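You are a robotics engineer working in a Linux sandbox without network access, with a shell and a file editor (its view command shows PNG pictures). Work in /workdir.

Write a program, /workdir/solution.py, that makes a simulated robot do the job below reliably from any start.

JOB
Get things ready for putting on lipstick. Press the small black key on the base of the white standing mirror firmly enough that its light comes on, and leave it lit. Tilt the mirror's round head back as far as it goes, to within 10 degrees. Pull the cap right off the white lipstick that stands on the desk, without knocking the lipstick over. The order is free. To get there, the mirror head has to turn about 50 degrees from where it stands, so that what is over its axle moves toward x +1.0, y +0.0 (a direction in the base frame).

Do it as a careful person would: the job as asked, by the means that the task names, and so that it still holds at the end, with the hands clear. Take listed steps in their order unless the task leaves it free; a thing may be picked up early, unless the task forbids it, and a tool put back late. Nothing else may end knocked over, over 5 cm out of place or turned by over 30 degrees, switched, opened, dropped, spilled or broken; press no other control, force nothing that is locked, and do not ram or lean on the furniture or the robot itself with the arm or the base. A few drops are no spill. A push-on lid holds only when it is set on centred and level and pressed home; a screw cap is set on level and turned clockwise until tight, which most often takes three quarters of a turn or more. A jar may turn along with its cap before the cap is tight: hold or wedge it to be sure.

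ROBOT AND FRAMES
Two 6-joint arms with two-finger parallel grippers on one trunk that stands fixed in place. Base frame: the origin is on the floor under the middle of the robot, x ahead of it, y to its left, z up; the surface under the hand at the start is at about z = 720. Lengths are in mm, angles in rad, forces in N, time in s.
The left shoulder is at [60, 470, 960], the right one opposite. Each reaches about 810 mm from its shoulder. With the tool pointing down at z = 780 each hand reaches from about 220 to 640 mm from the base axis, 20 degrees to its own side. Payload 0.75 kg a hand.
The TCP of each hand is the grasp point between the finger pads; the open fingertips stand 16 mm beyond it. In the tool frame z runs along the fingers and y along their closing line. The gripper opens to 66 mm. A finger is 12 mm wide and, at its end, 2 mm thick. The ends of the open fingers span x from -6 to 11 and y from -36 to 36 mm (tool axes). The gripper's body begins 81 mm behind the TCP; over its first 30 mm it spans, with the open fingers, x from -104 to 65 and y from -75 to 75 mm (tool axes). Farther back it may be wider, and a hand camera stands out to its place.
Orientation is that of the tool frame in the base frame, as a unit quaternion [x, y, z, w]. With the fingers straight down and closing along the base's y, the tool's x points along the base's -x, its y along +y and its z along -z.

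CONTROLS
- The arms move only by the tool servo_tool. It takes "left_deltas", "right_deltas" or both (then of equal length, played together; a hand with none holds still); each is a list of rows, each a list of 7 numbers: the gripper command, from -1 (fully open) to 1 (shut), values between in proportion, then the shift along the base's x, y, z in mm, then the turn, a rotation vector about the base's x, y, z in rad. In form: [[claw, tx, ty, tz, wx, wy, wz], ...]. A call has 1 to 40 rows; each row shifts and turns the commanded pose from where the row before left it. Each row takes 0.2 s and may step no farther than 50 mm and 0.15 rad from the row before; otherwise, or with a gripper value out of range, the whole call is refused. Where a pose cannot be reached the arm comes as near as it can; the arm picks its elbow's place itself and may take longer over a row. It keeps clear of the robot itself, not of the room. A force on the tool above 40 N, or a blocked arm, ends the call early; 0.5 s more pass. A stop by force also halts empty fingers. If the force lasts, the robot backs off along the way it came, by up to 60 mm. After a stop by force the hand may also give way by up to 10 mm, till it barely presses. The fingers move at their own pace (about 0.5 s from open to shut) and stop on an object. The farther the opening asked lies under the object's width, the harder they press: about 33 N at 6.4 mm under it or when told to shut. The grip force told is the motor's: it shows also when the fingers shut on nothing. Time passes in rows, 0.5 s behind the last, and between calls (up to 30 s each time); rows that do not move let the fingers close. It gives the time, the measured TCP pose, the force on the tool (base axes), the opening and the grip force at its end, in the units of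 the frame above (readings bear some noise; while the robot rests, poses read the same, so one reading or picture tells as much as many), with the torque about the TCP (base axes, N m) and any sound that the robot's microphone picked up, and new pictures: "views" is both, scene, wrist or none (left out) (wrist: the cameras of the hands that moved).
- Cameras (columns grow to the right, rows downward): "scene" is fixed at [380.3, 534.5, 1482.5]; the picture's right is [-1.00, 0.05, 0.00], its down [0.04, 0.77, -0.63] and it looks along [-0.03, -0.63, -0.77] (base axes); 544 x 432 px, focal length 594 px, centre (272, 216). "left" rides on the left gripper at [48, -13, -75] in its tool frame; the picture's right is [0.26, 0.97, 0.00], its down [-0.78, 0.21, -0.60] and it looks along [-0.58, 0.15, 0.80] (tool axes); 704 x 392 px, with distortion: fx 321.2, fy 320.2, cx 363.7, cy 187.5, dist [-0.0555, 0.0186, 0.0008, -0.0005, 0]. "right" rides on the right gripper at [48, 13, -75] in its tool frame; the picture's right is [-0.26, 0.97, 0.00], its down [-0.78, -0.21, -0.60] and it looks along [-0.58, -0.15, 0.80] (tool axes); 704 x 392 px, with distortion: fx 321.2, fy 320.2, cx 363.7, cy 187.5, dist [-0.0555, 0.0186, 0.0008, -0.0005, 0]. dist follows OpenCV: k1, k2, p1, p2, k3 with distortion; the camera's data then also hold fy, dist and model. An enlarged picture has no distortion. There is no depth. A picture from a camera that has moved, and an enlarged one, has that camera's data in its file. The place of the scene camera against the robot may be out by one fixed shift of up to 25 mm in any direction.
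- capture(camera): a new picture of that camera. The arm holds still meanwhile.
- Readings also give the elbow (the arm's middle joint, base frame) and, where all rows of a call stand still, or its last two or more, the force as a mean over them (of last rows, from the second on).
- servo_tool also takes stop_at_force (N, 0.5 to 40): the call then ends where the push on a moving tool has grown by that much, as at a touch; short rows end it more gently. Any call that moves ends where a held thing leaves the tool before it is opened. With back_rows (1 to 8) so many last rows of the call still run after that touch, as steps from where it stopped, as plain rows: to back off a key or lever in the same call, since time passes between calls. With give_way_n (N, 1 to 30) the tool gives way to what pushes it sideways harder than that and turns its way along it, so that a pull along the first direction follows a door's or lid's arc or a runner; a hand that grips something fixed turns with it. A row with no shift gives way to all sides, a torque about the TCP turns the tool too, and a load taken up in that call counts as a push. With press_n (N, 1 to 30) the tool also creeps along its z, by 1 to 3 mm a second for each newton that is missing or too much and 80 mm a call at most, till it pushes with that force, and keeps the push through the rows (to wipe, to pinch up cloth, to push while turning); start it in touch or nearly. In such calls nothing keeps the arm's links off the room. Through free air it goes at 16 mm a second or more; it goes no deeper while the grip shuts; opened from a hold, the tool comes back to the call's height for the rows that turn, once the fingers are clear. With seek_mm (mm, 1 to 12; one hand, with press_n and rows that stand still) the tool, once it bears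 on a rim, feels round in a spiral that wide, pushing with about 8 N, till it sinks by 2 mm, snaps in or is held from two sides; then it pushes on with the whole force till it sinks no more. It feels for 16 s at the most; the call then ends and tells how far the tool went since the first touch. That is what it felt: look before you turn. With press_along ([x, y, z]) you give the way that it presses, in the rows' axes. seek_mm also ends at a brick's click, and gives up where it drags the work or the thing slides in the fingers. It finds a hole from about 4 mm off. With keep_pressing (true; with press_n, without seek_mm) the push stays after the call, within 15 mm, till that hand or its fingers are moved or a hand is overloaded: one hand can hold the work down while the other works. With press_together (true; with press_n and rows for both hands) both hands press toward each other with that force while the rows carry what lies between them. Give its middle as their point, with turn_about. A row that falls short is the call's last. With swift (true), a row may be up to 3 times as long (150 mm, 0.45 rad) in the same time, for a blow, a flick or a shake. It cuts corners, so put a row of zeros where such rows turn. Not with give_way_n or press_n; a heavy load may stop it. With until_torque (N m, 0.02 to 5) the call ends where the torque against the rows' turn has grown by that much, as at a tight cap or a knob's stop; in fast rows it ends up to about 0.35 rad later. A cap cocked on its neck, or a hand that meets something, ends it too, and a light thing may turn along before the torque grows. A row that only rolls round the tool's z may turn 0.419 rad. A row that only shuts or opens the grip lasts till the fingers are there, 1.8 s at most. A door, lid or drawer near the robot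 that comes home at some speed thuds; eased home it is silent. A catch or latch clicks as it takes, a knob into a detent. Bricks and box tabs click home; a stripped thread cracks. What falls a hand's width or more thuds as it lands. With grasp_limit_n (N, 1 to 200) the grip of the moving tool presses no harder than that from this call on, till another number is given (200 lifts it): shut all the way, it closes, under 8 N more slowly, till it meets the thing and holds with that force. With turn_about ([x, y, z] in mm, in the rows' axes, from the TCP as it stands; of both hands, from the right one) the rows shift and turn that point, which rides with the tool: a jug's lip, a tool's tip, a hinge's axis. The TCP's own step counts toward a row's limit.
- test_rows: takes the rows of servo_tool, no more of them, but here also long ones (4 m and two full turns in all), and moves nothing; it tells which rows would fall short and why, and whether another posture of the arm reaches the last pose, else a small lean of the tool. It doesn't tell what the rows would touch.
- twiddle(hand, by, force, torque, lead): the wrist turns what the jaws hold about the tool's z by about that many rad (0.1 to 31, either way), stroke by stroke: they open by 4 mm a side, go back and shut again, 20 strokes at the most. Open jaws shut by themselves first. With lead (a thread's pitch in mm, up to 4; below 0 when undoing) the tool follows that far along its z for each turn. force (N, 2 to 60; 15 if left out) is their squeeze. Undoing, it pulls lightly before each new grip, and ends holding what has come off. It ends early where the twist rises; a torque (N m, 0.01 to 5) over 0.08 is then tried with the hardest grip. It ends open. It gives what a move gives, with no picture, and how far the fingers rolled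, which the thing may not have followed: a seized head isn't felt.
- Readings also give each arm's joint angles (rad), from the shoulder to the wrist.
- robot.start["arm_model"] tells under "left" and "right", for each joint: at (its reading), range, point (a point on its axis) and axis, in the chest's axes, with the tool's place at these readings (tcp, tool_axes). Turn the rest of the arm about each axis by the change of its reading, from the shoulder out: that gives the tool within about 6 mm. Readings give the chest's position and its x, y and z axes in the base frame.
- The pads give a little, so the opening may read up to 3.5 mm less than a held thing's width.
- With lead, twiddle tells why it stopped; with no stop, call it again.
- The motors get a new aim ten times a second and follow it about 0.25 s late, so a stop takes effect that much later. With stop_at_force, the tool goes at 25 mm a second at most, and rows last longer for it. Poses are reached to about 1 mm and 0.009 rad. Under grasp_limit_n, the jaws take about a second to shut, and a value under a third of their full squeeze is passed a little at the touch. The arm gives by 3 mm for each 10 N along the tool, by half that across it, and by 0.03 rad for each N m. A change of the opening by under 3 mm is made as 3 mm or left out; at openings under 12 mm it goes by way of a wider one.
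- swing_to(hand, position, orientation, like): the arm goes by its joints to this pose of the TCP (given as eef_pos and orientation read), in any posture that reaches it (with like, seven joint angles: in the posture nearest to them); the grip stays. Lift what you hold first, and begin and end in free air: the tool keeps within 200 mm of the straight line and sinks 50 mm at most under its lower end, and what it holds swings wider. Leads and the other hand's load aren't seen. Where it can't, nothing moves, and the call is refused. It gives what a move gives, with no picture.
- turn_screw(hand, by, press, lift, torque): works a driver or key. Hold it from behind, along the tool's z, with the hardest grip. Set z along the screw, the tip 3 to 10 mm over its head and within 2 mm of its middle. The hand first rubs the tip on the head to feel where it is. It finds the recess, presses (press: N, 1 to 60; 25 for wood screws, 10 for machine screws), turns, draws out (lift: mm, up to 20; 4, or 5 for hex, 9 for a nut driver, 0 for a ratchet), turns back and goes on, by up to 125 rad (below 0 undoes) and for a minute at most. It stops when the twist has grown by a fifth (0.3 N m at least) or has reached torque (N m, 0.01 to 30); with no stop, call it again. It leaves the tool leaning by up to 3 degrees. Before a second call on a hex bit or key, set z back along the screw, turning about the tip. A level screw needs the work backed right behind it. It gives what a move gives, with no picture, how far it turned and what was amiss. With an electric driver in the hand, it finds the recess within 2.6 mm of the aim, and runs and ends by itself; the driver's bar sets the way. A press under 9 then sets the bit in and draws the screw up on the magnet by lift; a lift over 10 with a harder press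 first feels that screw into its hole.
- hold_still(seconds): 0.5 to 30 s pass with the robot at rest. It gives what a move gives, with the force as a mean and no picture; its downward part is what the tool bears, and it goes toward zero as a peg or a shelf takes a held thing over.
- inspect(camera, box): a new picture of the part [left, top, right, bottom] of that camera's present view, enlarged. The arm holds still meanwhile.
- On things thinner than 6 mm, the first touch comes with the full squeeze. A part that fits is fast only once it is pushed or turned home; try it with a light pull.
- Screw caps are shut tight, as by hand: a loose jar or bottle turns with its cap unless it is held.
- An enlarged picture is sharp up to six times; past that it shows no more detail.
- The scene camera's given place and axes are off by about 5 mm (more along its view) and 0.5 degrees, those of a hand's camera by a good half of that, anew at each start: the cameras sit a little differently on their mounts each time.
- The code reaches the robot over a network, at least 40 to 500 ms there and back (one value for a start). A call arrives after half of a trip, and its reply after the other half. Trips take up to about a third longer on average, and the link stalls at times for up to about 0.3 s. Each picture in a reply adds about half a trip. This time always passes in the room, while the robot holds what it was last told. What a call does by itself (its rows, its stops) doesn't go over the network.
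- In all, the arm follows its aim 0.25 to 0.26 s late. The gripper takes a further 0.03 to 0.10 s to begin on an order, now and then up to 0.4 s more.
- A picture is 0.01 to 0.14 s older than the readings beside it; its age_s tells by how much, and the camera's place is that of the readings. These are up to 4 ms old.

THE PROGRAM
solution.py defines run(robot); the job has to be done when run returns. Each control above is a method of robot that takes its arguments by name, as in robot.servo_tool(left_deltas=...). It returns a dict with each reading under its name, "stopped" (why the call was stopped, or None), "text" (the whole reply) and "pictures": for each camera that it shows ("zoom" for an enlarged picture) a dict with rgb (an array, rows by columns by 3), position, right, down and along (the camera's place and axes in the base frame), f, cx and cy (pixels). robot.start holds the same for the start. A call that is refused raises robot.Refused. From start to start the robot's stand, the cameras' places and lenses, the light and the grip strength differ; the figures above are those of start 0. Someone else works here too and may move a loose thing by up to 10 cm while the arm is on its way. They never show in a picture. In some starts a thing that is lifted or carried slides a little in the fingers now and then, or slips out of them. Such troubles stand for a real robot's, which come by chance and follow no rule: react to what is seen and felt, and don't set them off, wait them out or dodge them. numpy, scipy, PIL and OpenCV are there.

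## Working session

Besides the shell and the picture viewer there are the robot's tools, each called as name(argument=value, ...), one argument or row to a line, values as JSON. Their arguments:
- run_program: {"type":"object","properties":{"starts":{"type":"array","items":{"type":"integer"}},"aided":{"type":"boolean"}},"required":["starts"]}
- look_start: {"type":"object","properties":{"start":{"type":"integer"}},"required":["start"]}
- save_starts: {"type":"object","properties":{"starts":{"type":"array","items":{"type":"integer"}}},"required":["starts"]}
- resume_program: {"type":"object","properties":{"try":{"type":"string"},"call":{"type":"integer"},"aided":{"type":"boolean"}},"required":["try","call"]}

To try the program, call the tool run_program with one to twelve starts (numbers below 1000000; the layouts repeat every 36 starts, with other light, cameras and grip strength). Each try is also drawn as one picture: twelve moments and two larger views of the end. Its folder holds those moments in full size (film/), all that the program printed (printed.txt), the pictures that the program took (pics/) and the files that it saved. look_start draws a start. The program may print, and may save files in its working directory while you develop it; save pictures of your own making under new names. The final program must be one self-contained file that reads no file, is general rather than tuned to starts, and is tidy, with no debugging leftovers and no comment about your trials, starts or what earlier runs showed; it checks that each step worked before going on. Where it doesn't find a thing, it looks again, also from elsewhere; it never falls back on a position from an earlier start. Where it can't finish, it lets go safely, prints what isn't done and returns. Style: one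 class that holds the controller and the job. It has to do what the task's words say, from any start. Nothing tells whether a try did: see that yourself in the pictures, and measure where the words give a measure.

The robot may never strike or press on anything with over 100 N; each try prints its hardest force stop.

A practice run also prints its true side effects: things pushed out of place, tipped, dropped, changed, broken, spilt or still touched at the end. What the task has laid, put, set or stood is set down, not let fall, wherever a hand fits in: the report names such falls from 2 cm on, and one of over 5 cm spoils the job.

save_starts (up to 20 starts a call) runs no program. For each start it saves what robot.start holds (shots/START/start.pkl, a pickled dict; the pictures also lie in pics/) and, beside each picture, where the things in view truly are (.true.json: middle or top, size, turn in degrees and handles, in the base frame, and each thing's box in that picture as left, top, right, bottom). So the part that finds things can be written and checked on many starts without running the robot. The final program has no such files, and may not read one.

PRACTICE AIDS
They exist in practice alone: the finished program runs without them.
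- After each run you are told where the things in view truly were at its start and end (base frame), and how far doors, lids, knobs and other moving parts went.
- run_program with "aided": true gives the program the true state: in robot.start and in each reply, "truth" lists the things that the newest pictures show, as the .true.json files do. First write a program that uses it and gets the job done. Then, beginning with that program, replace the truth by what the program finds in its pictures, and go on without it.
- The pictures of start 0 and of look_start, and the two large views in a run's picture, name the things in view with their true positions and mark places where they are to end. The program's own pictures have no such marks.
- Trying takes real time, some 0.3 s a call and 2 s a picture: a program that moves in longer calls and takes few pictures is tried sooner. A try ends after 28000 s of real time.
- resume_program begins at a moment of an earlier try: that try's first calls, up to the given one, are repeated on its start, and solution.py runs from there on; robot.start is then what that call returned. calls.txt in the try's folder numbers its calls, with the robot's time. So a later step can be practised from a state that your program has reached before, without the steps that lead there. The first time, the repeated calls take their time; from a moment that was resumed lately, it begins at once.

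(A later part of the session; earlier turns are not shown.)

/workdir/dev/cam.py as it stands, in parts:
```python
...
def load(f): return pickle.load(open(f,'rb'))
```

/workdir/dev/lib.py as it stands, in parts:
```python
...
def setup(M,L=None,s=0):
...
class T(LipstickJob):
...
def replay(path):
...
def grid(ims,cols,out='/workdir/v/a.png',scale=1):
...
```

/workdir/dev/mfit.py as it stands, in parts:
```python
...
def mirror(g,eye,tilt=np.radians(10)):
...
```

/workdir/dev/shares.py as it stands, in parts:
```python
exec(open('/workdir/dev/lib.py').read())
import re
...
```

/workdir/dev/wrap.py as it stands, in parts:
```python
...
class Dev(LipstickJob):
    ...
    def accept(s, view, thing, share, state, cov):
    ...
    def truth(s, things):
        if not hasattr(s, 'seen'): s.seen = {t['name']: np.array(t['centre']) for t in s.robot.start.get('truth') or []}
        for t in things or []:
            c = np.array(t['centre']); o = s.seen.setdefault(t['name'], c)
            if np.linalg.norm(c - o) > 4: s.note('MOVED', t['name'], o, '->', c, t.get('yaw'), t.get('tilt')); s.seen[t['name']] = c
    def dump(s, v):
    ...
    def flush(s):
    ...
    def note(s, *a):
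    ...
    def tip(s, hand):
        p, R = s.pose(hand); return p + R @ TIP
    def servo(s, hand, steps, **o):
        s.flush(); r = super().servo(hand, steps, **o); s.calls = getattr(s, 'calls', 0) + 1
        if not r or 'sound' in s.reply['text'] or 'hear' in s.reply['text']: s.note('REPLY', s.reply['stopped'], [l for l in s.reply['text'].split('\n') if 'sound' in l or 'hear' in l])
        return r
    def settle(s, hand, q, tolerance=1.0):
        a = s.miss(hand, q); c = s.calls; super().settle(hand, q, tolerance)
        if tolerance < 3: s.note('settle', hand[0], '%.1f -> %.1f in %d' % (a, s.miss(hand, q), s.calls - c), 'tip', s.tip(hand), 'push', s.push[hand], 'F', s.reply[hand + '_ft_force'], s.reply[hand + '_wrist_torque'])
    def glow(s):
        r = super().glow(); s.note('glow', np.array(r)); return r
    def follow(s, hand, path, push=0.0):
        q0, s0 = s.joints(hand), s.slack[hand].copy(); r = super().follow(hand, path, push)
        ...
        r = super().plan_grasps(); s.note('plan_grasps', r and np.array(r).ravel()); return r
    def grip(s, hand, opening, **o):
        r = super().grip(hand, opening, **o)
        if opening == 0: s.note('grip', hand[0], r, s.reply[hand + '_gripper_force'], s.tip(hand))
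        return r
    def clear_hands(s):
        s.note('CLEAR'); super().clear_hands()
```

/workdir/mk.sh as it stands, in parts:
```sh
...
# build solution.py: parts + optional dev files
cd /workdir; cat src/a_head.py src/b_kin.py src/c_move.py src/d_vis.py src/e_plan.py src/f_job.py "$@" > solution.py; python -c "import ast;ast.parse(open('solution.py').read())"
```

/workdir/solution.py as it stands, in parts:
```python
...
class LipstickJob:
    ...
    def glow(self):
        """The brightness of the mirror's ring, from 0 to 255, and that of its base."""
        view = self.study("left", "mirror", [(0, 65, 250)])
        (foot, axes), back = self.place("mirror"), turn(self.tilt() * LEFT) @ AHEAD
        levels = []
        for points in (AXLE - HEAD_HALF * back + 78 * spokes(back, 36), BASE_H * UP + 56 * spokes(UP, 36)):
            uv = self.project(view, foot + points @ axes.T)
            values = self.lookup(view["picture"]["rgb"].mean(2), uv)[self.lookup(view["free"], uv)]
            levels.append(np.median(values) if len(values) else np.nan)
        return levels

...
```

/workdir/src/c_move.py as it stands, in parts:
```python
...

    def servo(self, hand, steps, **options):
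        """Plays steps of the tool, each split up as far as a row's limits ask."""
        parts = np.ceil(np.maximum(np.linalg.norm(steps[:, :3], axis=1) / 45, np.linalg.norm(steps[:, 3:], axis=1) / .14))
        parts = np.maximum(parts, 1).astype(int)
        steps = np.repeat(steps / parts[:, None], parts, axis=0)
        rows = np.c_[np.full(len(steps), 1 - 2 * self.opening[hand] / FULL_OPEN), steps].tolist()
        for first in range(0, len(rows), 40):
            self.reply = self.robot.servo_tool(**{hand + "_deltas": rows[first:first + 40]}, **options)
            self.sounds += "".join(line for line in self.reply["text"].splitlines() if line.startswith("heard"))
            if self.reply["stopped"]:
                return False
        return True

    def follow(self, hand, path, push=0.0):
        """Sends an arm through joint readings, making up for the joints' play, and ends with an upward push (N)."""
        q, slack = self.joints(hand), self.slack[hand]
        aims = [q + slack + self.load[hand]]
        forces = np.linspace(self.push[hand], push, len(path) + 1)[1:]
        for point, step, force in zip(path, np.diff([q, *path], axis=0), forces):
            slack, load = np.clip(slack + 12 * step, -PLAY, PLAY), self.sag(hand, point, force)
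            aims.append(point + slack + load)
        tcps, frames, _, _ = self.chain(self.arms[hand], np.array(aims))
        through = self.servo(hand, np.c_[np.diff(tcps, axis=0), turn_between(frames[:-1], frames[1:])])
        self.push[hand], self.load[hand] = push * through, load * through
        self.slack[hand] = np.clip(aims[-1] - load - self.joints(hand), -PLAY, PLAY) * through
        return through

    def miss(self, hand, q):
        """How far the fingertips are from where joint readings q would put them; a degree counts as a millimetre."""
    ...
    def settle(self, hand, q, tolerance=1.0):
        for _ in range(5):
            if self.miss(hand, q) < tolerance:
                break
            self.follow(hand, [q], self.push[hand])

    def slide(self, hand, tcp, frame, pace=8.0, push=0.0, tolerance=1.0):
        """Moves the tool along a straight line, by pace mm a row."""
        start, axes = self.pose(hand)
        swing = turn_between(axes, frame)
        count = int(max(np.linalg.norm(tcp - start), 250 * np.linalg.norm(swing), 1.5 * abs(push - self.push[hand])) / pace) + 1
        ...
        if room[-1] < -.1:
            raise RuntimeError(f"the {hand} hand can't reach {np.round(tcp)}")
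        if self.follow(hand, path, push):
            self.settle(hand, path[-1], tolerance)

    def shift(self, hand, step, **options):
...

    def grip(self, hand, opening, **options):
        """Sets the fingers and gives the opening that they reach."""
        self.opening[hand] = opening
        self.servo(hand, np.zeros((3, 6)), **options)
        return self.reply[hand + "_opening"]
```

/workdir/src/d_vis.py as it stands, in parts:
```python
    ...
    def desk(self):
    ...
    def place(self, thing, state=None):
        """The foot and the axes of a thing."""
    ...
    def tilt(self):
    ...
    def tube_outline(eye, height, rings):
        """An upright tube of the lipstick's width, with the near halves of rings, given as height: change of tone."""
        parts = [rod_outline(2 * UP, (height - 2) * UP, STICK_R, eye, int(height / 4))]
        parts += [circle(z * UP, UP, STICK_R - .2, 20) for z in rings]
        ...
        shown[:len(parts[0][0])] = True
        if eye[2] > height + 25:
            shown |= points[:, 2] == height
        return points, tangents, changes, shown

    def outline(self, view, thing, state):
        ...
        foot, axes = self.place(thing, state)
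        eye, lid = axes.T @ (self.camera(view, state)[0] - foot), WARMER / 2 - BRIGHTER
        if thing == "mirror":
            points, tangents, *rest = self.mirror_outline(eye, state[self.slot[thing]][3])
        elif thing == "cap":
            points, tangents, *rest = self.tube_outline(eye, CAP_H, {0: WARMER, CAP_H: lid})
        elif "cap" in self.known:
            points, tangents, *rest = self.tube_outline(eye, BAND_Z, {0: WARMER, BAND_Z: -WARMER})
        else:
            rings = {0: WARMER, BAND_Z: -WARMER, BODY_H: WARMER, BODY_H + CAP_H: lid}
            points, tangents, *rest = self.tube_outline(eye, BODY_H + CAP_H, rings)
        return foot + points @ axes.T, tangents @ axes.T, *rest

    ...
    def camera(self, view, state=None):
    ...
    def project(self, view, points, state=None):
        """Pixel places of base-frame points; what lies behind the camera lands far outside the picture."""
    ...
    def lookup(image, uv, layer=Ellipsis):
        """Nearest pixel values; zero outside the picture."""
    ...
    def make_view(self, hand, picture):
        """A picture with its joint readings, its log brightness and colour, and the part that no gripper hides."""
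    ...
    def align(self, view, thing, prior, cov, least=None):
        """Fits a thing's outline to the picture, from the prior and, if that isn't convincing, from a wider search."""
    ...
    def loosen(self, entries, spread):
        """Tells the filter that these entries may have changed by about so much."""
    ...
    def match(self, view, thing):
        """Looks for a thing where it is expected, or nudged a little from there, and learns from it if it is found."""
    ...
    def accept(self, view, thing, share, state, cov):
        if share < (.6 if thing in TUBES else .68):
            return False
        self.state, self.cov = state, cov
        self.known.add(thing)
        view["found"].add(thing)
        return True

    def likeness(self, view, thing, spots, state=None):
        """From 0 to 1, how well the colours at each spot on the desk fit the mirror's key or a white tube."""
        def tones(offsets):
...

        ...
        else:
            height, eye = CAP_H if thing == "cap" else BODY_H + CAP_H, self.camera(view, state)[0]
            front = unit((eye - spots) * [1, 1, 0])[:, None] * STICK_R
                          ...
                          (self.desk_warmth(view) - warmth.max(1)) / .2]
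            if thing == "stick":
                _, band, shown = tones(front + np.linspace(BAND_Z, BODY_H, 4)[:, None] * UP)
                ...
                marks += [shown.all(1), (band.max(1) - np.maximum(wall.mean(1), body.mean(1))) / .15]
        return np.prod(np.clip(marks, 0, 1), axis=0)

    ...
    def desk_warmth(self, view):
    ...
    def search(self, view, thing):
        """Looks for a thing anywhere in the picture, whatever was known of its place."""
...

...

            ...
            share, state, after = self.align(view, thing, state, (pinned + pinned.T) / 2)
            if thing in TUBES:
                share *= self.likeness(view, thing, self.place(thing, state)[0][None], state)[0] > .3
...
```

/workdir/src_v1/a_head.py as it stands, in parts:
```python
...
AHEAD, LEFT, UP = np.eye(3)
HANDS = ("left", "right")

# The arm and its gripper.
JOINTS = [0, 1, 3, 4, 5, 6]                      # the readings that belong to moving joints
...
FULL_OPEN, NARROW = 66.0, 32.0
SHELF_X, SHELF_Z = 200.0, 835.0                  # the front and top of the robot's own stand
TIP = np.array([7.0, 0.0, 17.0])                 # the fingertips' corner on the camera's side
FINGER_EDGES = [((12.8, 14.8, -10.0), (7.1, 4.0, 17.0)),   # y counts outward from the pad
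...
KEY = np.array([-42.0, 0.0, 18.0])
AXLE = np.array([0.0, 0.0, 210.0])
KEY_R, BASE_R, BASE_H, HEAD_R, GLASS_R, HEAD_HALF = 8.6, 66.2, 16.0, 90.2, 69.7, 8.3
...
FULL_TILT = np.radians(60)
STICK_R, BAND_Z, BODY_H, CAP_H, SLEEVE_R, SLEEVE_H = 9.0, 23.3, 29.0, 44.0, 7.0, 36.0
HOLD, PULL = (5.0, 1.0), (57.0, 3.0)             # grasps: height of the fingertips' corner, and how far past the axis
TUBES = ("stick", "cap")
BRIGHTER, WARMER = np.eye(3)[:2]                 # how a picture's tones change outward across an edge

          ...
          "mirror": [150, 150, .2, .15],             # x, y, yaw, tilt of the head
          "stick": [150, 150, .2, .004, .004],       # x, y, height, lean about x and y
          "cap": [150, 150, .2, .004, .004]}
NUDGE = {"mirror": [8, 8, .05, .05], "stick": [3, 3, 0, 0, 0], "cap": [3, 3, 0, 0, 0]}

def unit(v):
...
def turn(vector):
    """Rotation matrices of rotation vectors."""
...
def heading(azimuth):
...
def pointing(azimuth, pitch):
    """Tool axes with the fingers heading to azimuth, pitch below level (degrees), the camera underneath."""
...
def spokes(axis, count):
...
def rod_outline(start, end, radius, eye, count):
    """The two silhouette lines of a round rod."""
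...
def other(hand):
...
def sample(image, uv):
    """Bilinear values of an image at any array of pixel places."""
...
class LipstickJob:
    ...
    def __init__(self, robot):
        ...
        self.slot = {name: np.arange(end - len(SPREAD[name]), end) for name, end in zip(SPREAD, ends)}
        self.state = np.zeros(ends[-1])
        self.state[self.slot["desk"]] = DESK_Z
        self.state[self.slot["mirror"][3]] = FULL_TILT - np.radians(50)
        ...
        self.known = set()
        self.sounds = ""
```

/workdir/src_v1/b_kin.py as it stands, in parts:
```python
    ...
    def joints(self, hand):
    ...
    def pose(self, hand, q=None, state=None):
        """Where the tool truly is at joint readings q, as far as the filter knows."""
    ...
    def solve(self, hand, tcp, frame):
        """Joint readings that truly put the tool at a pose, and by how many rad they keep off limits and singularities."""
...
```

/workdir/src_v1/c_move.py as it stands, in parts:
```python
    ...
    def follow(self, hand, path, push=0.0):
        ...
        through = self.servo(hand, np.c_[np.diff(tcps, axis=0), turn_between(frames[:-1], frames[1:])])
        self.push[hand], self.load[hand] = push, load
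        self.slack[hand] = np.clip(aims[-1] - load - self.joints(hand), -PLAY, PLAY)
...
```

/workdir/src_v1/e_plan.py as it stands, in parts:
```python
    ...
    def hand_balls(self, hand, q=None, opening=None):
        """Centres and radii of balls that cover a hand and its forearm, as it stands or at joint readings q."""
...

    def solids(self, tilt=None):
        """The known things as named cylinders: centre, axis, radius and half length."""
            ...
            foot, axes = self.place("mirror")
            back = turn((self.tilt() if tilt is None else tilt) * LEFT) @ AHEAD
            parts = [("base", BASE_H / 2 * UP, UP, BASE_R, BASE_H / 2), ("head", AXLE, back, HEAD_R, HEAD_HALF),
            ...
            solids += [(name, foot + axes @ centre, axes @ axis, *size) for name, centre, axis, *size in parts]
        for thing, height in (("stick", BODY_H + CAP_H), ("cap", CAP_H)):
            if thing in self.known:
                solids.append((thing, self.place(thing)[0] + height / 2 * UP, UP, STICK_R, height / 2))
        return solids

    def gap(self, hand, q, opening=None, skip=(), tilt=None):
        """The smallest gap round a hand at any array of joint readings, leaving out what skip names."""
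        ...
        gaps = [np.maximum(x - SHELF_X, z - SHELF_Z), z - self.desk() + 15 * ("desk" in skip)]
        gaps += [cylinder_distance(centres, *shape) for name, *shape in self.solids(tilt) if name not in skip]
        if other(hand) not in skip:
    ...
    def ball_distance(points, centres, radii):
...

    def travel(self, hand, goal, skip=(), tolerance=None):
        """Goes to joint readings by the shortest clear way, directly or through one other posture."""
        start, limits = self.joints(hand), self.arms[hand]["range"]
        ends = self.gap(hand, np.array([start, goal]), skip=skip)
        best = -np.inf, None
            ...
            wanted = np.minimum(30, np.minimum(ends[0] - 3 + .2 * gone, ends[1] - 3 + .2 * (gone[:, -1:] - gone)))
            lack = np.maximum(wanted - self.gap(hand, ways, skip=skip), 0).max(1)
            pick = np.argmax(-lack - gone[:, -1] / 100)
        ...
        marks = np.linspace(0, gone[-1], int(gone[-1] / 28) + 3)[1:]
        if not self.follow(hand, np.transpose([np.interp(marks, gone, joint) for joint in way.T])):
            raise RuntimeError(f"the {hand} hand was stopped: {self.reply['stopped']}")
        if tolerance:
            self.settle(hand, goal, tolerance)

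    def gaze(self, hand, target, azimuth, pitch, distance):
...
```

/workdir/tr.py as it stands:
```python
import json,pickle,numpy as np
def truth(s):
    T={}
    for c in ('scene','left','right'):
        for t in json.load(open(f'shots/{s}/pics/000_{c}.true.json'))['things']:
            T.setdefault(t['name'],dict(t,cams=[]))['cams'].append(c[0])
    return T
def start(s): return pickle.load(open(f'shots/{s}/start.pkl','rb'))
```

```bash
cd /workdir && grep -l "9.7 -> 7.6" runs/*/log.txt; f=$(grep -l "9.7 -> 7.6" runs/*/log.txt); d=$(dirname $f); awk '$1>114 && $1<150' $f | cut -c1-150;  awk '$1>114 && $1<146' $d/joints.txt | cut -c1-170; echo; awk '$1>86 && $1<100' runs/014_start15/joints.txt | cut -c1-170;  echo; awk '$1>91 && $1<102' runs/014_start16/joints.txt | cut -c1-170
```

```text
runs/013_start3/log.txt
115.4 grip l 17.5 28.8 [ 432.8 -102.5  777.7]
116.5 push l 2 [ 432.7 -102.3  777.4] [9.2, -21.3, -6.9]
117.6 REPLY None ['heard: pop']
117.6 push l 4 [ 435.2 -105.7  788.8] [-0.7, 0.5, -6.6]
131.0 settle l 9.7 -> 1.6 in 2 tip [377.8 -65.3 756.9] push 0.0 F [-7.0, 15.4, 10.0] [-0.16, 0.28, -0.36]
137.7 settle l 9.7 -> 7.6 in 5 tip [381.4 -67.3 754.3] push 0.0 F [-0.4, 4.3, 31.7] [0.03, -0.29, 0.6]
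116.5 l 1 want [ 0 -2  0  3  1 -3] err [ 0 -2 -1  4  1 -3] slack [ -2 -15   4   4   7  -7] [ -1 -17   8   4   7  -7] miss 1.4
117.6 l 1 want [ 0 -1 -1  3  1 -2] err [ 0 13 -1 30  6 -5] slack [ -1 -17   8   4   7  -7] [ 0 -4 -3  4  7 -7] miss 11.2
119.0 l 3 want [  0 -36   6 100  30 -83] err [  1  -6   6 -17  -3  -6] slack [ 0 -4 -3  4  7 -7] [  2 -17   9  -4   4  -7] miss 2.7
120.4 l 3 want [  1 -27   7  15  10 -42] err [  0   2   2 -15  -9   0] slack [  2 -17   9  -4   4  -7] [  2 -15   9  -4  -2  -7] miss 1.2
121.8 l 3 want [  0 -22   0  23   8 -42] err [ -4  -3  -6 -15 -17  10] slack [  2 -15   9  -4  -2  -7] [ -1 -17   1  -4  -7   3] miss 8.6
122.7 l 1 want [ -4  -3  -6 -15 -17  10] err [ 0  3  8 -5 -1  5] slack [ -1 -17   1  -4  -7   3] [ -2 -14  -1  -4  -7   7] miss 5.1
123.7 l 1 want [ 0  3  8 -5 -1  5] err [ 0  3  6  4  2 -6] slack [ -2 -14  -1  -4  -7   7] [-1 17  9  0 -5  1] miss 5.2
124.7 l 1 want [ 0  3  6  4  2 -6] err [  0   3  -2   2 -10   5] slack [-1 17  9  0 -5  1] [ 0 17  7  4 -3 -2] miss 2.4
126.5 l 5 want [  36 -113  224 -191  -40  235] err [  1   5   2 -18   0  22] slack [ 0 17  7  4 -3 -2] [  2 -12   9  -4  -7   7] miss 2.9
128.9 l 8 want [  28   97  113 -445  -55  514] err [ -4  24 -18  14  -4 -17] slack [  2 -12   9  -4  -7   7] [-1 17 -9  4 -7 -7] miss 9.7
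130.0 l 1 want [ -4  24 -18  14  -4 -17] err [ -4   8 -20  37   3 -34] slack [-1 17 -9  4 -7 -7] [-2 17 -9  4 -4 -7] miss 3.8
131.0 l 1 want [ -4   8 -20  37   3 -34] err [ -4   1   0 -11  -4   9] slack [-2 17 -9  4 -4 -7] [-2 17 -9 -4  3  2] miss 1.6
132.6 l 4 want [ -4  24  -7 -49  -6  49] err [ 0 12  5 -7 -4  9] slack [-2 17 -9 -4  3  2] [-2 17 -4 -4 -7  7] miss 9.7
133.6 l 1 want [ 0 12  5 -7 -4  9] err [  2  12   5  16  -1 -12] slack [-2 17 -4 -4 -7  7] [ 2 17  9  4 -7 -5] miss 11.5
134.5 l 1 want [  2  12   5  16  -1 -12] err [  2  12   3  23  -1 -17] slack [ 2 17  9  4 -7 -5] [ 2 17  9  4 -7 -7] miss 11.1
135.7 l 1 want [  2  12   3  23  -1 -17] err [ 3 12  3  6  4  4] slack [ 2 17  9  4 -7 -7] [ 2 17  9  4 -3 -3] miss 9.6
136.7 l 1 want [ 3 12  3  6  4  4] err [ 0 10  1 -5 -8 -8] slack [ 2 17  9  4 -3 -3] [ 2 17  9 -1 -1 -1] miss 7.0
137.7 l 1 want [ 0 10  1 -5 -8 -8] err [ 0 10  3 -5 -4  6] slack [ 2 17  9 -1 -1 -1] [ 2 17  9 -4 -7 -1] miss 7.6
141.2 l 6 want [ 26 -76 108 -57  15  83] err [  7 -20  -3  -6   3   5] slack [ 2 17  9 -4 -7 -1] [  2 -17   6  -4   7   7] miss 15.1
142.3 l 1 want [  7 -20  -3  -6   3   5] err [-11 -16  -3  -6  -3  -1] slack [  2 -17   6  -4   7   7] [ -2 -17  -9  -4   4   6] miss 12.7
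143.2 l 1 want [-11 -16  -3  -6  -3  -1] err [-4 -4  4 -4  1 10] slack [ -2 -17  -9  -4   4   6] [ -2 -17  -5  -4  -6   7] miss 2.8
144.8 l 4 want [  23 -121   94   73   18  -61] err [ 3  3  1 -2  1 16] slack [ -2 -17  -5  -4  -6   7] [  2 -14   9   2   7   7] miss 2.8

 88.8 l 4 want [ -10  101 -109   -8    0    0] err [ 1  2 -3  6  7  1] slack [-1 17 -9  4  7 -7] [-1 17 -9  2  7 -6] miss 1.0
 90.9 l 6 want [ -21   99 -156  116   20 -133] err [ 1  1 -6  4  2 -5] slack [-1 17 -9  2  7 -6] [-2 17 -9  4  7 -7] miss 1.9
 91.7 l 1 want [ 1  1 -6  4  2 -5] err [  1  -3  12 -15  -8  12] slack [-2 17 -9  4  7 -7] [ 2 14  3 -4 -1  5] miss 2.1
 92.5 l 1 want [  1  -3  12 -15  -8  12] err [ 0 -3 12 -6 -8  7] slack [ 2 14  3 -4 -1  5] [  2 -17   9  -4  -7   7] miss 2.7
 93.3 l 1 want [ 0 -3 12 -6 -8  7] err [-2 -3  8  4 -3 -5] slack [  2 -17   9  -4  -7   7] [ -2 -17   9   0  -7   2] miss 2.3
 94.1 l 1 want [-2 -3  8  4 -3 -5] err [ -2  -4 -11  11  11  -2] slack [ -2 -17   9   0  -7   2] [ -2 -17  -2   4   4  -7] miss 6.7
 95.0 l 1 want [ -2  -4 -11  11  11  -2] err [ 0 -3 -4 -8 -3  5] slack [ -2 -17  -2   4   4  -7] [ -2 -17  -9  -4   4  -2] miss 5.0
 96.1 l 1 want [ -2  -3  -2 -11  -7   6] err [ -1  -3   0   3  11 -11] slack [ -2 -17  -9  -4   4  -2] [ -2 -17  -9  -1   4  -4] miss 3.2
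 96.9 l 1 want [ -1  -3   0   3  11 -11] err [ 1 -3  0 -2  0 -4] slack [ -2 -17  -9  -1   4  -4] [ -2 -17  -9   2   7  -7] miss 2.3
 97.8 l 1 want [ 1 -3  0 -2  0 -4] err [ 1  1  0 -2 -5  8] slack [ -2 -17  -9   2   7  -7] [  2 -16  -9  -4   2   1] miss 1.3

 92.4 l 4 want [ -2  95 -97 -30   1  15] err [  2  -5  -6   3   4 -11] slack [ 2 10 -9  4  7 -7] [-1 12 -9 -1  7 -4] miss 5.8
 93.4 l 1 want [  2  -5  -6   3   4 -11] err [  2  -5   4  14   1 -16] slack [-1 12 -9 -1  7 -4] [  2 -17  -5   4   7  -7] miss 1.8
 95.5 l 6 want [ -17   92 -146  165   10 -187] err [ 2  1 -8  6  6 -4] slack [  2 -17  -5   4   7  -7] [-1 17 -9  4  7 -7] miss 2.4
 96.3 l 1 want [ 2  1 -8  6  6 -4] err [  2  -2   6 -17  -4  15] slack [-1 17 -9  4  7 -7] [ 2 15 -3 -4  3  7] miss 1.3
 97.1 l 1 want [  2  -2   6 -17  -4  15] err [ -3  -2   8 -10  -4   8] slack [ 2 15 -3 -4  3  7] [ -1 -14   9  -4  -7   7] miss 2.8
 97.9 l 1 want [ -3  -2   8 -10  -4   8] err [-2 -2 -6  8  3 -2] slack [ -1 -14   9  -4  -7   7] [ -2 -17   3   4  -4   5] miss 3.9
 98.7 l 1 want [-2 -2 -6  8  3 -2] err [ 2 -2  1  8  1  1] slack [ -2 -17   3   4  -4   5] [ -1 -17  -8   4   7  -6] miss 1.4
 99.5 l 1 want [ 2 -2  1  8  1  1] err [  2  -2 -10  13   1 -23] slack [ -1 -17  -8   4   7  -6] [  2 -17  -1   4   7  -7] miss 5.6
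100.6 l 1 want [  1   1 -20  35   5 -45] err [-1  1 -2  9 -2 -8] slack [  2 -17  -1   4   7  -7] [ 2 -7 -9  4  5 -7] miss 0.4
```

```bash
cd /workdir && cat > dev/sleeve.py <<'E'
exec(open('/workdir/dev/lib.py').read())
import re
np.set_printoptions(precision=2)
def prof(j,v):
    foot=j.place('stick')[0]; eye=j.camera(v)[0]; front=unit((eye-foot)*[1,1,0]); side=np.cross(UP,front)
    def w(levels,r):
        P=foot+np.array(levels)[:,None,None]*UP+r*(np.cos([-.7,0,.7])[:,None]*front+np.sin([-.7,0,.7])[:,None]*side)
        return sample(v['tones'],j.project(v,P))[...,1]
    return w([36,42,48,54,60],7).max(1)-np.median(w([8,12,16,20],9))
for d in sorted(glob.glob('/workdir/runs/01[34]*')):
    L=open(d+'/log.txt').read()
    n=re.search(r'v(\d\d) r stic \S+ (stic \S+ )?cap',L)[1]; j,v=replay(f'{d}/v{n}.pkl'); j.match(v,'stick'); a=prof(j,v)
    n=re.findall(r'v(\d\d) r stic \S+ mirr',L)[-1]; j,v=replay(f'{d}/v{n}.pkl'); j.match(v,'stick'); print(d[-8:],a,prof(j,v))
E
python dev/sleeve.py
```

```text
3_start0 [0.55 0.55 0.55 0.57 0.56] [0.19 0.18 0.15 0.14 0.12]
3_start3 [0.55 0.55 0.56 0.56 0.55] [0.17 0.14 0.13 0.1  0.09]
3_start4 [0.51 0.53 0.54 0.56 0.55] [0.18 0.17 0.15 0.12 0.11]
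3_start5 [0.51 0.51 0.52 0.52 0.52] [0.19 0.18 0.16 0.14 0.12]
3_start7 [0.54 0.54 0.54 0.55 0.55] [0.15 0.15 0.13 0.1  0.09]
3_start8 [0.45 0.42 0.52 0.53 0.54] [0.19 0.18 0.16 0.14 0.11]
_start10 [0.56 0.56 0.54 0.55 0.56] [0.16 0.15 0.13 0.12 0.1 ]
_start11 [0.55 0.55 0.55 0.57 0.56] [0.16 0.12 0.11 0.1  0.07]
_start12 [0.56 0.57 0.54 0.55 0.56] [0.17 0.16 0.11 0.1  0.08]
_start13 [0.56 0.57 0.56 0.56 0.56] [0.16 0.15 0.14 0.12 0.1 ]
_start15 [0.54 0.53 0.54 0.54 0.55] [0.17 0.13 0.13 0.11 0.07]
_start16 [0.45 0.49 0.49 0.5  0.5 ] [0.17 0.16 0.14 0.11 0.09]
_start17 [0.4  0.34 0.49 0.48 0.5 ] [0.18 0.16 0.15 0.12 0.09]
_start18 [0.54 0.57 0.55 0.56 0.57] [0.17 0.16 0.14 0.13 0.11]
_start19 [0.54 0.54 0.54 0.55 0.53] [0.14 0.13 0.11 0.1  0.07]
4_start9 [0.57 0.56 0.55 0.54 0.57] [0.17 0.17 0.12 0.09 0.09]
```

```bash
cd /workdir && python - <<'E'
def sub(f,a,b):
    s=open(f).read(); assert s.count(a)==1,(f,a,s.count(a)); open(f,'w').write(s.replace(a,b))
A,C,D,P='src/a_head.py','src/c_move.py','src/d_vis.py','src/e_plan.py'
sub(A,'''TUBES = ("stick", "cap")
''','''CAP_ASIDE = 65.0                                 # how far from the lipstick its cap is stood
''')
sub(A,'''          "stick": [150, 150, .2, .004, .004],       # x, y, height, lean about x and y
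          "cap": [150, 150, .2, .004, .004]}
NUDGE = {"mirror": [8, 8, .05, .05], "stick": [3, 3, 0, 0, 0], "cap": [3, 3, 0, 0, 0]}''','''          "stick": [150, 150, .2, .004, .004]}       # x, y, height, lean about x and y
NUDGE = {"mirror": [8, 8, .05, .05], "stick": [3, 3, 0, 0, 0], "body": [3, 3, 0, 0, 0]}''')
sub(A,'''        self.state = np.zeros(ends[-1])
''','''        self.slot["body"] = self.slot["stick"]       # the same lipstick without its cap
        self.state = np.zeros(ends[-1])
''')
sub(A,'''        self.sounds = ""
''','''        self.sounds = ""
        self.key_force = 0                           # the least force of the next press on the key
        self.cap_spot = None                         # where the cap is stood, once it has been pulled
''')
sub(C,'''                return False
        return True
''','''                self.slack[hand], self.load[hand], self.push[hand] = np.zeros(6), np.zeros(6), 0.0
                raise RuntimeError(f"the {hand} hand {self.reply['stopped']}")
''')
sub(C,'''        through = self.servo(''','''        self.servo(''')
sub(C,'''push * through, load * through''','''push, load''')
sub(C,''' * through
        return through
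''','''
''')
sub(C,'''        for _ in range(5):
            if self.miss(hand, q) < tolerance:
                break
''','''        """Corrects what is missing to joint readings q. The joints stick and slip, so the tolerance widens with each try."""
        for leeway in np.linspace(1, 2.4, 8):
            if self.miss(hand, q) < tolerance * leeway:
                break
''')
sub(C,'''        if self.follow(hand, path, push):
            self.settle(hand, path[-1], tolerance)''','''        self.follow(hand, path, push)
        self.settle(hand, path[-1], tolerance)''')
sub(C,'''def servo(self, hand, steps, **options):''','''def servo(self, hand, steps):''')
sub(C,'''rows[first:first + 40]}, **options)''','''rows[first:first + 40]})''')
sub(C,'''    def grip(self, hand, opening, **options):
        """Sets the fingers and gives the opening that they reach."""
        self.opening[hand] = opening
        self.servo(hand, np.zeros((3, 6)), **options)
        return self.reply[hand + "_opening"]
''','''    def grip(self, hand, opening):
        self.opening[hand] = opening
        self.servo(hand, np.zeros((3, 6)))

    def holds(self, hand):
        return self.opening[hand] == 0 and 12 < self.reply[hand + "_opening"] < 22

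    def seize(self, hand, what):
        """Shuts the fingers in two stages, so that they meet a thing gently."""
        self.grip(hand, 26)
        self.grip(hand, 0)
        if not self.holds(hand):
            raise RuntimeError(f"the {hand} hand missed {what}")
''')
sub(D,'''        parts = [rod_outline(2 * UP, (height - 2) * UP, STICK_R, eye, int(height / 4))]''','''        parts = [rod_outline(2 * UP, (height - 2) * UP, STICK_R, eye, max(int(height / 4), 8))]''')
sub(D,'''        if eye[2] > height + 25:
            shown |= points[:, 2] == height
''','''        if eye[2] > STICK_H + 25:
            shown |= points[:, 2] == STICK_H
''')
sub(A,'''STICK_R, BAND_Z, BODY_H, CAP_H, SLEEVE_R, SLEEVE_H = 9.0, 23.3, 29.0, 44.0, 7.0, 36.0''','''STICK_R, BAND_Z, BODY_H, STICK_H, SLEEVE_R, SLEEVE_H = 9.0, 23.3, 29.0, 73.0, 7.0, 36.0''')
sub(D,'''        eye, lid = axes.T @ (self.camera(view, state)[0] - foot), WARMER / 2 - BRIGHTER
''','''        eye = axes.T @ (self.camera(view, state)[0] - foot)
''')
sub(D,'''        elif thing == "cap":
            points, tangents, *rest = self.tube_outline(eye, CAP_H, {0: WARMER, CAP_H: lid})
        elif "cap" in self.known:
''','''        elif thing == "body":
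''')
sub(D,'''BODY_H: WARMER, BODY_H + CAP_H: lid}
            points, tangents, *rest = self.tube_outline(eye, BODY_H + CAP_H, rings)''','''BODY_H: WARMER, STICK_H: WARMER / 2 - BRIGHTER}
            points, tangents, *rest = self.tube_outline(eye, STICK_H, rings)''')
sub(D,'''if share < (.6 if thing in TUBES else .68):''','''if share < (.68 if thing in ("mirror", "fingers") else .6):''')
s=open(D).read(); a=s.index('            height, eye = CAP_H if'); b=s.index('        return np.prod(np.clip(marks')
s=s[:a]+'''            eye = self.camera(view, state)[0]
            front = unit((eye - spots) * [1, 1, 0])[:, None] * STICK_R
            side = np.cross(UP, front)
            _, wall, clear = tones(front + np.linspace(BODY_H + 6, STICK_H - 4, 5)[:, None] * UP)
            _, band, shown = tones(front + np.linspace(BAND_Z, BODY_H, 4)[:, None] * UP)
            _, body, _ = tones(front + np.array([[14], [18]]) * UP)
            flanks = [tones(sign * 1.5 * side + np.array([[6], [16], [30]]) * UP)[1] for sign in (1, -1)]
            marks = [clear.mean(1), shown.all(1), (band.max(1) - np.maximum(wall.mean(1), body.mean(1))) / .15]
            marks += [(flank.max(1) - wall.max(1)) / .15 for flank in flanks]
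            if eye[2] > self.desk() + STICK_H + 25:
                lid, warmth, seen = tones(STICK_H * UP + 5.5 * spokes(UP, 8))
                marks += [seen.mean(1), (lid.min(1) - 4.9) / .3, 1.3 - np.ptp(lid, axis=1) / .3,
                          (self.desk_warmth(view) - warmth.max(1)) / .2]
'''+s[b:]
s=s.replace('if thing in TUBES:','if thing == "stick":').replace("the mirror's key or a white tube.","the mirror's key or the capped lipstick.")
open(D,'w').write(s)
sub(P,'''        for thing, height in (("stick", BODY_H + CAP_H), ("cap", CAP_H)):
            if thing in self.known:
                solids.append((thing, self.place(thing)[0] + height / 2 * UP, UP, STICK_R, height / 2))
''','''        if "stick" in self.known:
            solids.append(("stick", self.place("stick")[0] + STICK_H / 2 * UP, UP, STICK_R, STICK_H / 2))
        if self.cap_spot is not None:
            solids.append(("cap", self.cap_spot, UP, STICK_R, STICK_H - BODY_H))
''')
sub(P,'''        if not self.follow(hand, np.transpose([np.interp(marks, gone, joint) for joint in way.T])):
            raise RuntimeError(f"the {hand} hand was stopped: {self.reply['stopped']}")
        if tolerance:
            self.settle(hand, goal, tolerance)
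''','''        self.follow(hand, np.transpose([np.interp(marks, gone, joint) for joint in way.T]))
''')
sub(P,'''def travel(self, hand, goal, skip=(), tolerance=None):''','''def travel(self, hand, goal):''')
sub(P,'''np.array([start, goal]), skip=skip)''','''np.array([start, goal]))''')
sub(P,'''self.gap(hand, ways, skip=skip)''','''self.gap(hand, ways)''')
sub(P,'''def solids(self, tilt=None):''','''def solids(self):''')
sub(P,'''turn((self.tilt() if tilt is None else tilt) * LEFT)''','''turn(self.tilt() * LEFT)''')
sub(P,'''skip=(), tilt=None):''','''skip=()):''')
sub(P,'''self.solids(tilt) if''','''self.solids() if''')
E
cat > src/f_job.py <<'E'
    # ---------------------------------------------------------------- finding things

    def look(self, hand):
        self.loosen(self.slot[hand][9:15], [.5] * 3 + [.0015] * 3)
        return self.make_view(hand, self.robot.capture(camera=hand)["pictures"][hand])

    def look_at(self, hand, thing, gaze):
        """A view of a thing from one side: azimuth, pitch and distance."""
        middle = self.place(thing)[0] + (100 if thing == "mirror" else 35) * UP
        self.travel(hand, self.gaze(hand, middle, *gaze))
        return self.look(hand)

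    def park(self, hand):
        q = self.solve(hand, np.array([HIGH_X, 240 * SIDE[hand], HIGH_Z]), pointing(0, 90))[0]
        if self.miss(hand, q) > 20:
            self.travel(hand, q)

    def scan(self, hand, thing):
        """Looks over the desk from high up until a thing is found."""
        for y, azimuth, pitch in ((150, 0, 90), (50, 0, 90), (280, 0, 90), (150, -25, 85), (150, 25, 85), (-30, 0, 90)):
            q, room = self.solve(hand, np.array([HIGH_X, y * SIDE[hand], HIGH_Z]), pointing(azimuth * SIDE[hand], pitch))
            if room > 0 and self.gap(hand, q) > 15:
                self.travel(hand, q)
                if self.search(self.look(hand), thing):
                    return
        raise RuntimeError(f"the {thing} wasn't found")

    def study(self, hand, thing, gazes):
        """Looks at a thing from several sides, and anew if it isn't where it was. Gives the last view."""
        self.park(other(hand))
        if thing not in self.known:
            self.scan(hand, thing)
        for _ in range(4):
            hits = 0
            for gaze in gazes:
                view = self.look_at(hand, thing, gaze)
                if self.match(view, thing):
                    hits += 1
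                elif self.search(view, thing):
                    hits = 0
                if thing != "mirror" and "mirror" in self.known:
                    self.match(view, "mirror")
            if thing not in view["found"]:
                self.scan(hand, thing)
            elif hits >= 2:
                return view
        raise RuntimeError(f"the {thing} couldn't be made out")

    def confirm(self, hand, thing):
        """Makes sure that a thing is still in its place, from a picture that may show little of it."""
        view = self.look(hand)
        if not self.accept(view, thing, *self.align(view, thing, self.state, self.cov, least=14)):
            raise RuntimeError(f"the {thing} wasn't where it had been")

    # ---------------------------------------------------------------- the light

    def brightness(self, view, points):
        """The median grey level at points of the mirror."""
        foot, axes = self.place("mirror")
        uv = self.project(view, foot + points @ axes.T)
        levels = self.lookup(view["picture"]["rgb"].mean(2), uv)[self.lookup(view["free"], uv)]
        if len(levels) < 5:
            raise RuntimeError("too little of the mirror is in view")
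        return np.median(levels)

    def is_lit(self):
        """Unlit, the upright ring round the glass is clearly darker than the top of the base; lit, it is brighter."""
        view = self.study("left", "mirror", [(-40, 80, 330), (30, 75, 300), (0, 65, 250)])
        back = turn(self.tilt() * LEFT) @ AHEAD
        ring = self.brightness(view, AXLE - HEAD_HALF * back + 78 * spokes(back, 36))
        return ring > .92 * self.brightness(view, BASE_H * UP + 56 * spokes(UP, 36))

    def key_pose(self, frame, back, up):
        foot, axes = self.place("mirror")
        return foot + axes @ KEY - frame @ TIP - back * unit(frame[..., 2] * [1, 1, 0]) + up * UP, frame

    def plan_press(self):
        """The tool's axes that leave most room at the key."""
        azimuth, pitch = (grid.ravel() for grid in np.mgrid[-60:61:10, 38:60:4])
        frames = pointing(azimuth, pitch)
        q, room = self.solve("left", *self.key_pose(frames, 0, np.array([0, 12])[:, None, None]))
        room, gap = room.min(0), self.gap("left", q, 0, skip=("base", "desk")).min(0)
        best = np.argmax(np.minimum(gap, 22) + 80 * np.minimum(room, .2) + pitch / 10 - np.abs(azimuth) / 30)
        if room[best] < 0 or gap[best] < 4:
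            raise RuntimeError("the key is out of reach")
        return frames[best]

    def press_key(self):
        """Presses the key with the shut fingertips, harder and harder till it clicks."""
        self.study("left", "mirror", [(-10, 60, 230), (-25, 55, 190)])
        frame = self.plan_press()
        self.travel("left", self.solve("left", *self.key_pose(frame, 30, 25))[0])
        self.confirm("left", "mirror")
        self.grip("left", 0)
        self.slide("left", *self.key_pose(frame, 0, 9), tolerance=1.5)
        self.confirm("left", "mirror")
        self.sounds = ""
        self.slide("left", *self.key_pose(frame, 0, 2), pace=3, tolerance=1.5)
        for force in range(2, 30, 3):
            self.slide("left", *self.key_pose(frame, 0, -1), pace=3, push=-force, tolerance=2.5)
            if "click" in self.sounds and force >= self.key_force:
                break
        self.key_force = force + 6
        self.shift("left", 4 * UP, pace=2, tolerance=9)
        self.slide("left", *self.key_pose(frame, 0, 14), pace=4, tolerance=4)
        self.slide("left", *self.key_pose(frame, 30, 25), tolerance=9)
        self.grip("left", FULL_OPEN)
        self.loosen(self.slot["mirror"], [3, 3, .02, 0])

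    # ---------------------------------------------------------------- the lipstick

    def is_uncapped(self):
        """Whether the white body stands on the desk with nothing but the golden sleeve above it."""
        def warmth(heights, radius):
            foot = self.place("body")[0]
            wall = radius * turn(np.outer([-.7, 0, .7], UP)) @ unit((self.camera(view)[0] - foot) * [1, 1, 0])
            return sample(view["tones"], self.project(view, foot + heights[:, None, None] * UP + wall))[..., 1]

        if self.cap_spot is None:
            return False
        self.park("left")
        for gaze in ((50, 60, 200), (20, 55, 170), (70, 55, 170)):
            view = self.look_at("right", "body", gaze)
            if self.match(view, "body"):
                sleeve = warmth(BODY_H + np.linspace(.2, .85, 5) * SLEEVE_H, SLEEVE_R).max(1)
                if sleeve.min() > np.median(warmth(np.linspace(8, 20, 4), STICK_R)) + .24:
                    return True
        return False

    def grasp_pose(self, where, way, back=0.0, up=0.0):
        """The tool's pose for a grasp (height, how far past the axis) from a direction (azimuth, pitch)."""
        (foot, axes), frame = self.place("stick"), pointing(*way)
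        return foot + where[0] * axes[:, 2] + (where[1] - back) * heading(way[0]) + up * UP - frame @ TIP, frame

    def grasps(self, hand, where, pitches, stops):
        """The better ways to a grasp: their costs, directions, and joint readings at each stop (back, up) about it."""
        ways = azimuth, pitch = np.reshape(np.meshgrid(np.arange(-100, 101, 5), pitches), (2, -1))
        q, room = zip(*(self.solve(hand, *self.grasp_pose(where, ways, *stop)) for stop in stops))
        q, room = np.stack(q, 1), np.min(room, axis=0)
        gap = self.gap(hand, q, NARROW, skip=("stick", "desk", other(hand))).min(1)
        costs = np.maximum(20 - gap, 0) + 100 * np.maximum(.15 - room, 0) + np.abs(pitch - pitches[0]) / 5
        costs += np.maximum(np.abs(azimuth) - 50, 0) / 4
        order = [i for i in np.argsort(costs) if room[i] > .02 and gap[i] > 5][:100]
        return costs[order], ways.T[order], q[order]

    def plan_grasps(self):
        """The directions for the right hand on the body and the left hand on the cap."""
        holds = zip(*self.grasps("right", HOLD, (35,), [(0, 0), (30, 15)]))
        costs, pulls, q = self.grasps("left", PULL, (48, 42, 54, 36, 30), [(0, 0), (30, 15), (0, 40), (CAP_ASIDE, -BODY_H)])
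        centres, radii = self.hand_balls("left", q, NARROW)
        best = np.inf, None
        for cost, hold, held in holds if len(q) else ():
            gaps = (self.ball_distance(centres, *self.hand_balls("right", held[0], 2 * STICK_R)) - radii).min((1, 2))
            totals = cost + costs + 3 * np.maximum(12 - gaps, 0) + np.where(gaps > 4, 0, np.inf)
            if totals.min() < best[0]:
                best = totals.min(), (hold, pulls[np.argmin(totals)])
        if not best[1]:
            raise RuntimeError("the two hands can't both get at the lipstick")
        return best[1]

    def take(self, hand, where, way, opening):
        """Goes to a grasp on the lipstick, looking again at each stop, and shuts the fingers on it."""
        self.travel(hand, self.solve(hand, *self.grasp_pose(where, way, 40, 45))[0])
        self.confirm(hand, "stick")
        self.grip(hand, opening)
        self.slide(hand, *self.grasp_pose(where, way, 25, 12), tolerance=3)
        self.confirm(hand, "stick")
        self.slide(hand, *self.grasp_pose(where, way), pace=5, tolerance=1.5)
        self.confirm(hand, "stick")
        self.settle(hand, self.solve(hand, *self.grasp_pose(where, way))[0], 1.5)
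        self.seize(hand, "the lipstick")

    def withdraw(self, hand, opening):
        """Lets go of the lipstick or its cap and backs the fingers away."""
        if self.push[hand]:
            self.shift(hand, 0 * UP, pace=3, tolerance=9)
        self.grip(hand, opening)
        back = -unit(self.pose(hand)[1][:, 2] * [1, 1, 0])
        self.shift(hand, 22 * back + 14 * UP, pace=5, tolerance=9)
        self.shift(hand, 18 * back + 36 * UP, pace=12, tolerance=9)
        self.grip(hand, FULL_OPEN)

    def pull_cap(self, seat, frame):
        """With both hands on the lipstick, pulls harder and harder till the cap gives, then lifts it off its sleeve."""
        def rise():
            if not self.holds("right"):
                self.grip("right", 44)
            if not all(map(self.holds, HANDS)):
                raise RuntimeError("a grip slipped while the cap was pulled")
            return (self.pose("left")[0] - seat)[2]

        self.sounds, force = "", 0
        while "pop" not in self.sounds and rise() < 6:
            force += 2
            if force > 32:
                raise RuntimeError("the cap didn't come loose")
            if force > -self.push["right"]:
                self.follow("right", [self.joints("right")] * 2, -force - 4)
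            self.follow("left", [self.solve("left", seat + (rise() + 1) * UP, frame)[0]], force)
        while (height := rise()) < SLEEVE_H + 8:
            self.slide("left", seat + min(height + 14, SLEEVE_H + 14) * UP, frame, pace=5, tolerance=3)
            if rise() < height + 1:
                raise RuntimeError("the cap stuck on its sleeve")

    def uncap(self):
        """The right hand holds the body down while the left pulls the cap off and stands it on the desk."""
        self.cap_spot = None
        self.study("right", "stick", [(20, 75, 300), (70, 70, 230), (40, 60, 170)])
        self.study("left", "stick", [(-30, 65, 260), (-50, 55, 180)])
        hold, pull = self.plan_grasps()
        self.park("left")
        self.take("right", HOLD, hold, FULL_OPEN)
        self.shift("right", -UP, pace=3, push=-6, tolerance=2.5)
        self.loosen(self.slot["stick"], [1.5, 1.5, .5, .03, .03])
        self.take("left", PULL, pull, NARROW)
        (rest, frame), aside = self.pose("left"), -CAP_ASIDE * heading(pull[0])
        self.cap_spot = self.place("stick")[0] + aside
        self.loosen(self.slot["stick"], [3, 3, .5, .01, .01])
        try:
            self.pull_cap(rest, frame)
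            self.shift("left", .6 * aside, tolerance=5)
            rest = rest + aside - BODY_H * UP
        finally:
            if self.holds("left"):
                self.slide("left", rest + 12 * UP, frame, pace=10, tolerance=3)
                self.slide("left", rest - UP, frame, pace=3, push=-2, tolerance=4)
            self.withdraw("left", NARROW)
            self.withdraw("right", 44)

    # ---------------------------------------------------------------- the mirror's head

    def is_tilted(self):
        self.study("left", "mirror", [(-40, 70, 300), (-10, 65, 260)])
        return self.tilt() > FULL_TILT - np.radians(6)

    def rim_pose(self, way, tilt, back=0.0):
        """The tool's pose on the head's rim. The way is the side, and the degrees from the top and of the tool's pitch."""
        (side, angle, pitch), (foot, axes) = way, self.place("mirror")
        head, frame = axes @ turn(np.multiply.outer(tilt, LEFT)), pointing(-90 * side, pitch)
        point = (HEAD_R - 1) * np.array([0, side * np.sin(np.radians(angle)), np.cos(np.radians(angle))])
        return foot + axes @ AXLE + head @ (point - back * frame[:, 2]), head @ frame

    def plan_tilt(self):
        """The hand and the way onto the rim that leave most room over the whole turn."""
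        tilts, plans = np.linspace(self.tilt(), FULL_TILT, 5), []
        for hand, side in SIDE.items():
            for way in ((side, angle, pitch) for angle in (40, 48, 56) for pitch in (15, 25, 35, 45)):
                q, room = self.solve(hand, *map(np.concatenate, zip(self.rim_pose(way, tilts), self.rim_pose(way, tilts, 45))))
                gap = self.gap(hand, q, 40, skip=("head", other(hand))).min()
                if room.min() > .02 and gap > 5:
                    slant = abs(90 - way[1] - way[2])
                    plans.append((min(gap, 20) + 60 * min(room.min(), .25) - slant / 5 + 2 * side, hand, way))
        if not plans:
            raise RuntimeError("the mirror's head is out of reach")
        return max(plans)[1:]

    def turn_head(self):
        """Takes the head by its rim and leads it round its axle to the stop."""
        hand, way = self.plan_tilt()
        self.park(other(hand))
        self.travel(hand, self.solve(hand, *self.rim_pose(way, self.tilt(), 70))[0])
        self.confirm(hand, "mirror")
        self.slide(hand, *self.rim_pose(way, self.tilt(), 25), tolerance=3)
        self.confirm(hand, "mirror")
        self.slide(hand, *self.rim_pose(way, self.tilt()), pace=5)
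        self.seize(hand, "the mirror's rim")
        self.loosen(self.slot["mirror"], [3, 3, .02, .08])
        for tilts in np.array_split(np.linspace(self.tilt(), FULL_TILT, 25)[1:], 6):
            path = self.solve(hand, *self.rim_pose(way, tilts))[0]
            self.follow(hand, path)
            self.settle(hand, path[-1], 2.5)
            self.state[self.slot["mirror"][3]] = tilts[-1]
        self.grip(hand, 44)
        self.slide(hand, *self.rim_pose(way, FULL_TILT, 55), tolerance=9)
        self.grip(hand, FULL_OPEN)

    # ---------------------------------------------------------------- the whole job

    def draw_back(self, hand):
        """Takes a hand straight from its first place to where nothing on the desk can be in its way."""
        self.make_view(hand, self.robot.start["pictures"][hand])
        tcp, frame = self.pose(hand)
        self.slide(hand, np.array([HIGH_X, tcp[1], max(tcp[2], HIGH_Z)]), frame, pace=28, tolerance=30)

    def let_go(self, hand):
        """Opens the fingers and backs them away if they are near something."""
        if self.opening[hand] < FULL_OPEN or self.gap(hand, self.joints(hand), skip=(other(hand),)) < 25:
            self.shift(hand, 0 * UP, pace=3, tolerance=9)
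            self.grip(hand, max(self.opening[hand], NARROW))
            self.shift(hand, -45 * self.pose(hand)[1][:, 2] + 5 * UP, tolerance=9)
            self.grip(hand, FULL_OPEN)

    def safely(self, action, *arguments):
        """Runs an action and tells whether it got through."""
        try:
            action(*arguments)
        except (RuntimeError, np.linalg.LinAlgError, self.robot.Refused) as error:
            print("Trouble:", error)
            return False
        return True

    def clear_hands(self):
        for action in (self.let_go, self.park):
            for hand in HANDS:
                self.safely(action, hand)

    def achieve(self, is_done, act, tries=4):
        """Acts and checks by turns until a step is seen to be done."""
        for left in range(tries, -1, -1):
            try:
                if is_done():
                    return True
                if left:
                    act()
            except (RuntimeError, np.linalg.LinAlgError, self.robot.Refused) as error:
                print("Trouble:", error)
                self.clear_hands()
        return False

    def run(self):
        for hand in HANDS:
            self.safely(self.draw_back, hand)
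        for name, is_done, act in (("lighting the mirror", self.is_lit, self.press_key),
                                   ("pulling the lipstick's cap off", self.is_uncapped, self.uncap),
                                   ("tilting the mirror's head back", self.is_tilted, self.turn_head)):
            if not self.achieve(is_done, act):
                print("Not done:", name)
        self.clear_hands()
E
python - <<'E'
def sub(f,a,b):
    s=open(f).read(); assert s.count(a)==1,(f,a,s.count(a)); open(f,'w').write(s.replace(a,b))
A='/workdir/src/a_head.py'
sub(A,'''HANDS = ("left", "right")
''','''HANDS = ("left", "right")
SIDE = {"left": 1, "right": -1}
''')
sub(A,'''TIP = np''','''HIGH_X, HIGH_Z = 270.0, 1050.0                   # where the hands wait and look over the desk
TIP = np''')
W='/workdir/dev/wrap.py'
s=open(W).read()
a=s.index('    def servo('); b=s.index('    def settle(')
s=s[:a]+'''    def servo(s, hand, steps):
        s.flush(); s.calls = getattr(s, 'calls', 0) + 1
        try: super().servo(hand, steps)
        finally:
            if s.reply['stopped'] or 'hear' in s.reply['text']: s.note('REPLY', s.reply['stopped'], [l for l in s.reply['text'].split('\\n') if 'hear' in l], s.tip(hand))
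'''+s[b:]
s=s.replace('''    def glow(s):
        r = super().glow(); s.note('glow', np.array(r)); return r
''','''    def brightness(s, view, points):
        r = super().brightness(view, points); s.note('glow', int(r)); return r
    def is_uncapped(s):
        r = super().is_uncapped(); s.note('uncapped', r); return r
''')
s=s.replace('''    def grip(s, hand, opening, **o):
        r = super().grip(hand, opening, **o)
        if opening == 0: s.note('grip', hand[0], r, s.reply[hand + '_gripper_force'], s.tip(hand))
        return r
''','''    def grip(s, hand, opening):
        super().grip(hand, opening)
        if opening == 0: s.note('grip', hand[0], s.reply[hand + '_opening'], s.reply[hand + '_gripper_force'], s.tip(hand))
''').replace("if tolerance < 3:","if tolerance < 4.5:").replace("if np.linalg.norm(c - o) > 4:","if np.linalg.norm(c - o) > 4 and t['name'] != 'lid':")
open(W,'w').write(s)
E
cat > dev/plan3.py <<'E'
exec(open('/workdir/dev/lib.py').read())
for M in [(480,180),(430,180),(430,130),(430,80),(415,70),(445,70)]:
    j=setup(M); t=time.time(); print(M, j.plan_grasps(), j.plan_tilt(), j.plan_press()[:,2], round(time.time()-t,1))
E
python dev/plan3.py; ./mk.sh dev/wrap.py dev/x3.py; python --version
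```

```text
(480, 180) (array([75, 35]), array([-35,  42])) ('left', (1, 56, 25)) [ 0.7  0.  -0.7] 0.2
(430, 180) (array([75, 35]), array([-35,  42])) ('left', (1, 56, 35)) [ 0.7  0.  -0.7] 0.1
(430, 130) (array([75, 35]), array([-35,  42])) ('left', (1, 56, 35)) [ 0.7  0.  -0.7] 0.1
(430, 80) (array([70, 35]), array([-40,  42])) ('left', (1, 56, 35)) [ 0.7  0.  -0.7] 0.1
(415, 70) (array([70, 35]), array([-40,  42])) ('left', (1, 56, 35)) [ 0.7  0.2 -0.7] 0.1
(445, 70) (array([65, 35]), array([-45,  36])) ('left', (1, 56, 35)) [ 0.7  0.  -0.7] 0.1
Python 3.13.15
```

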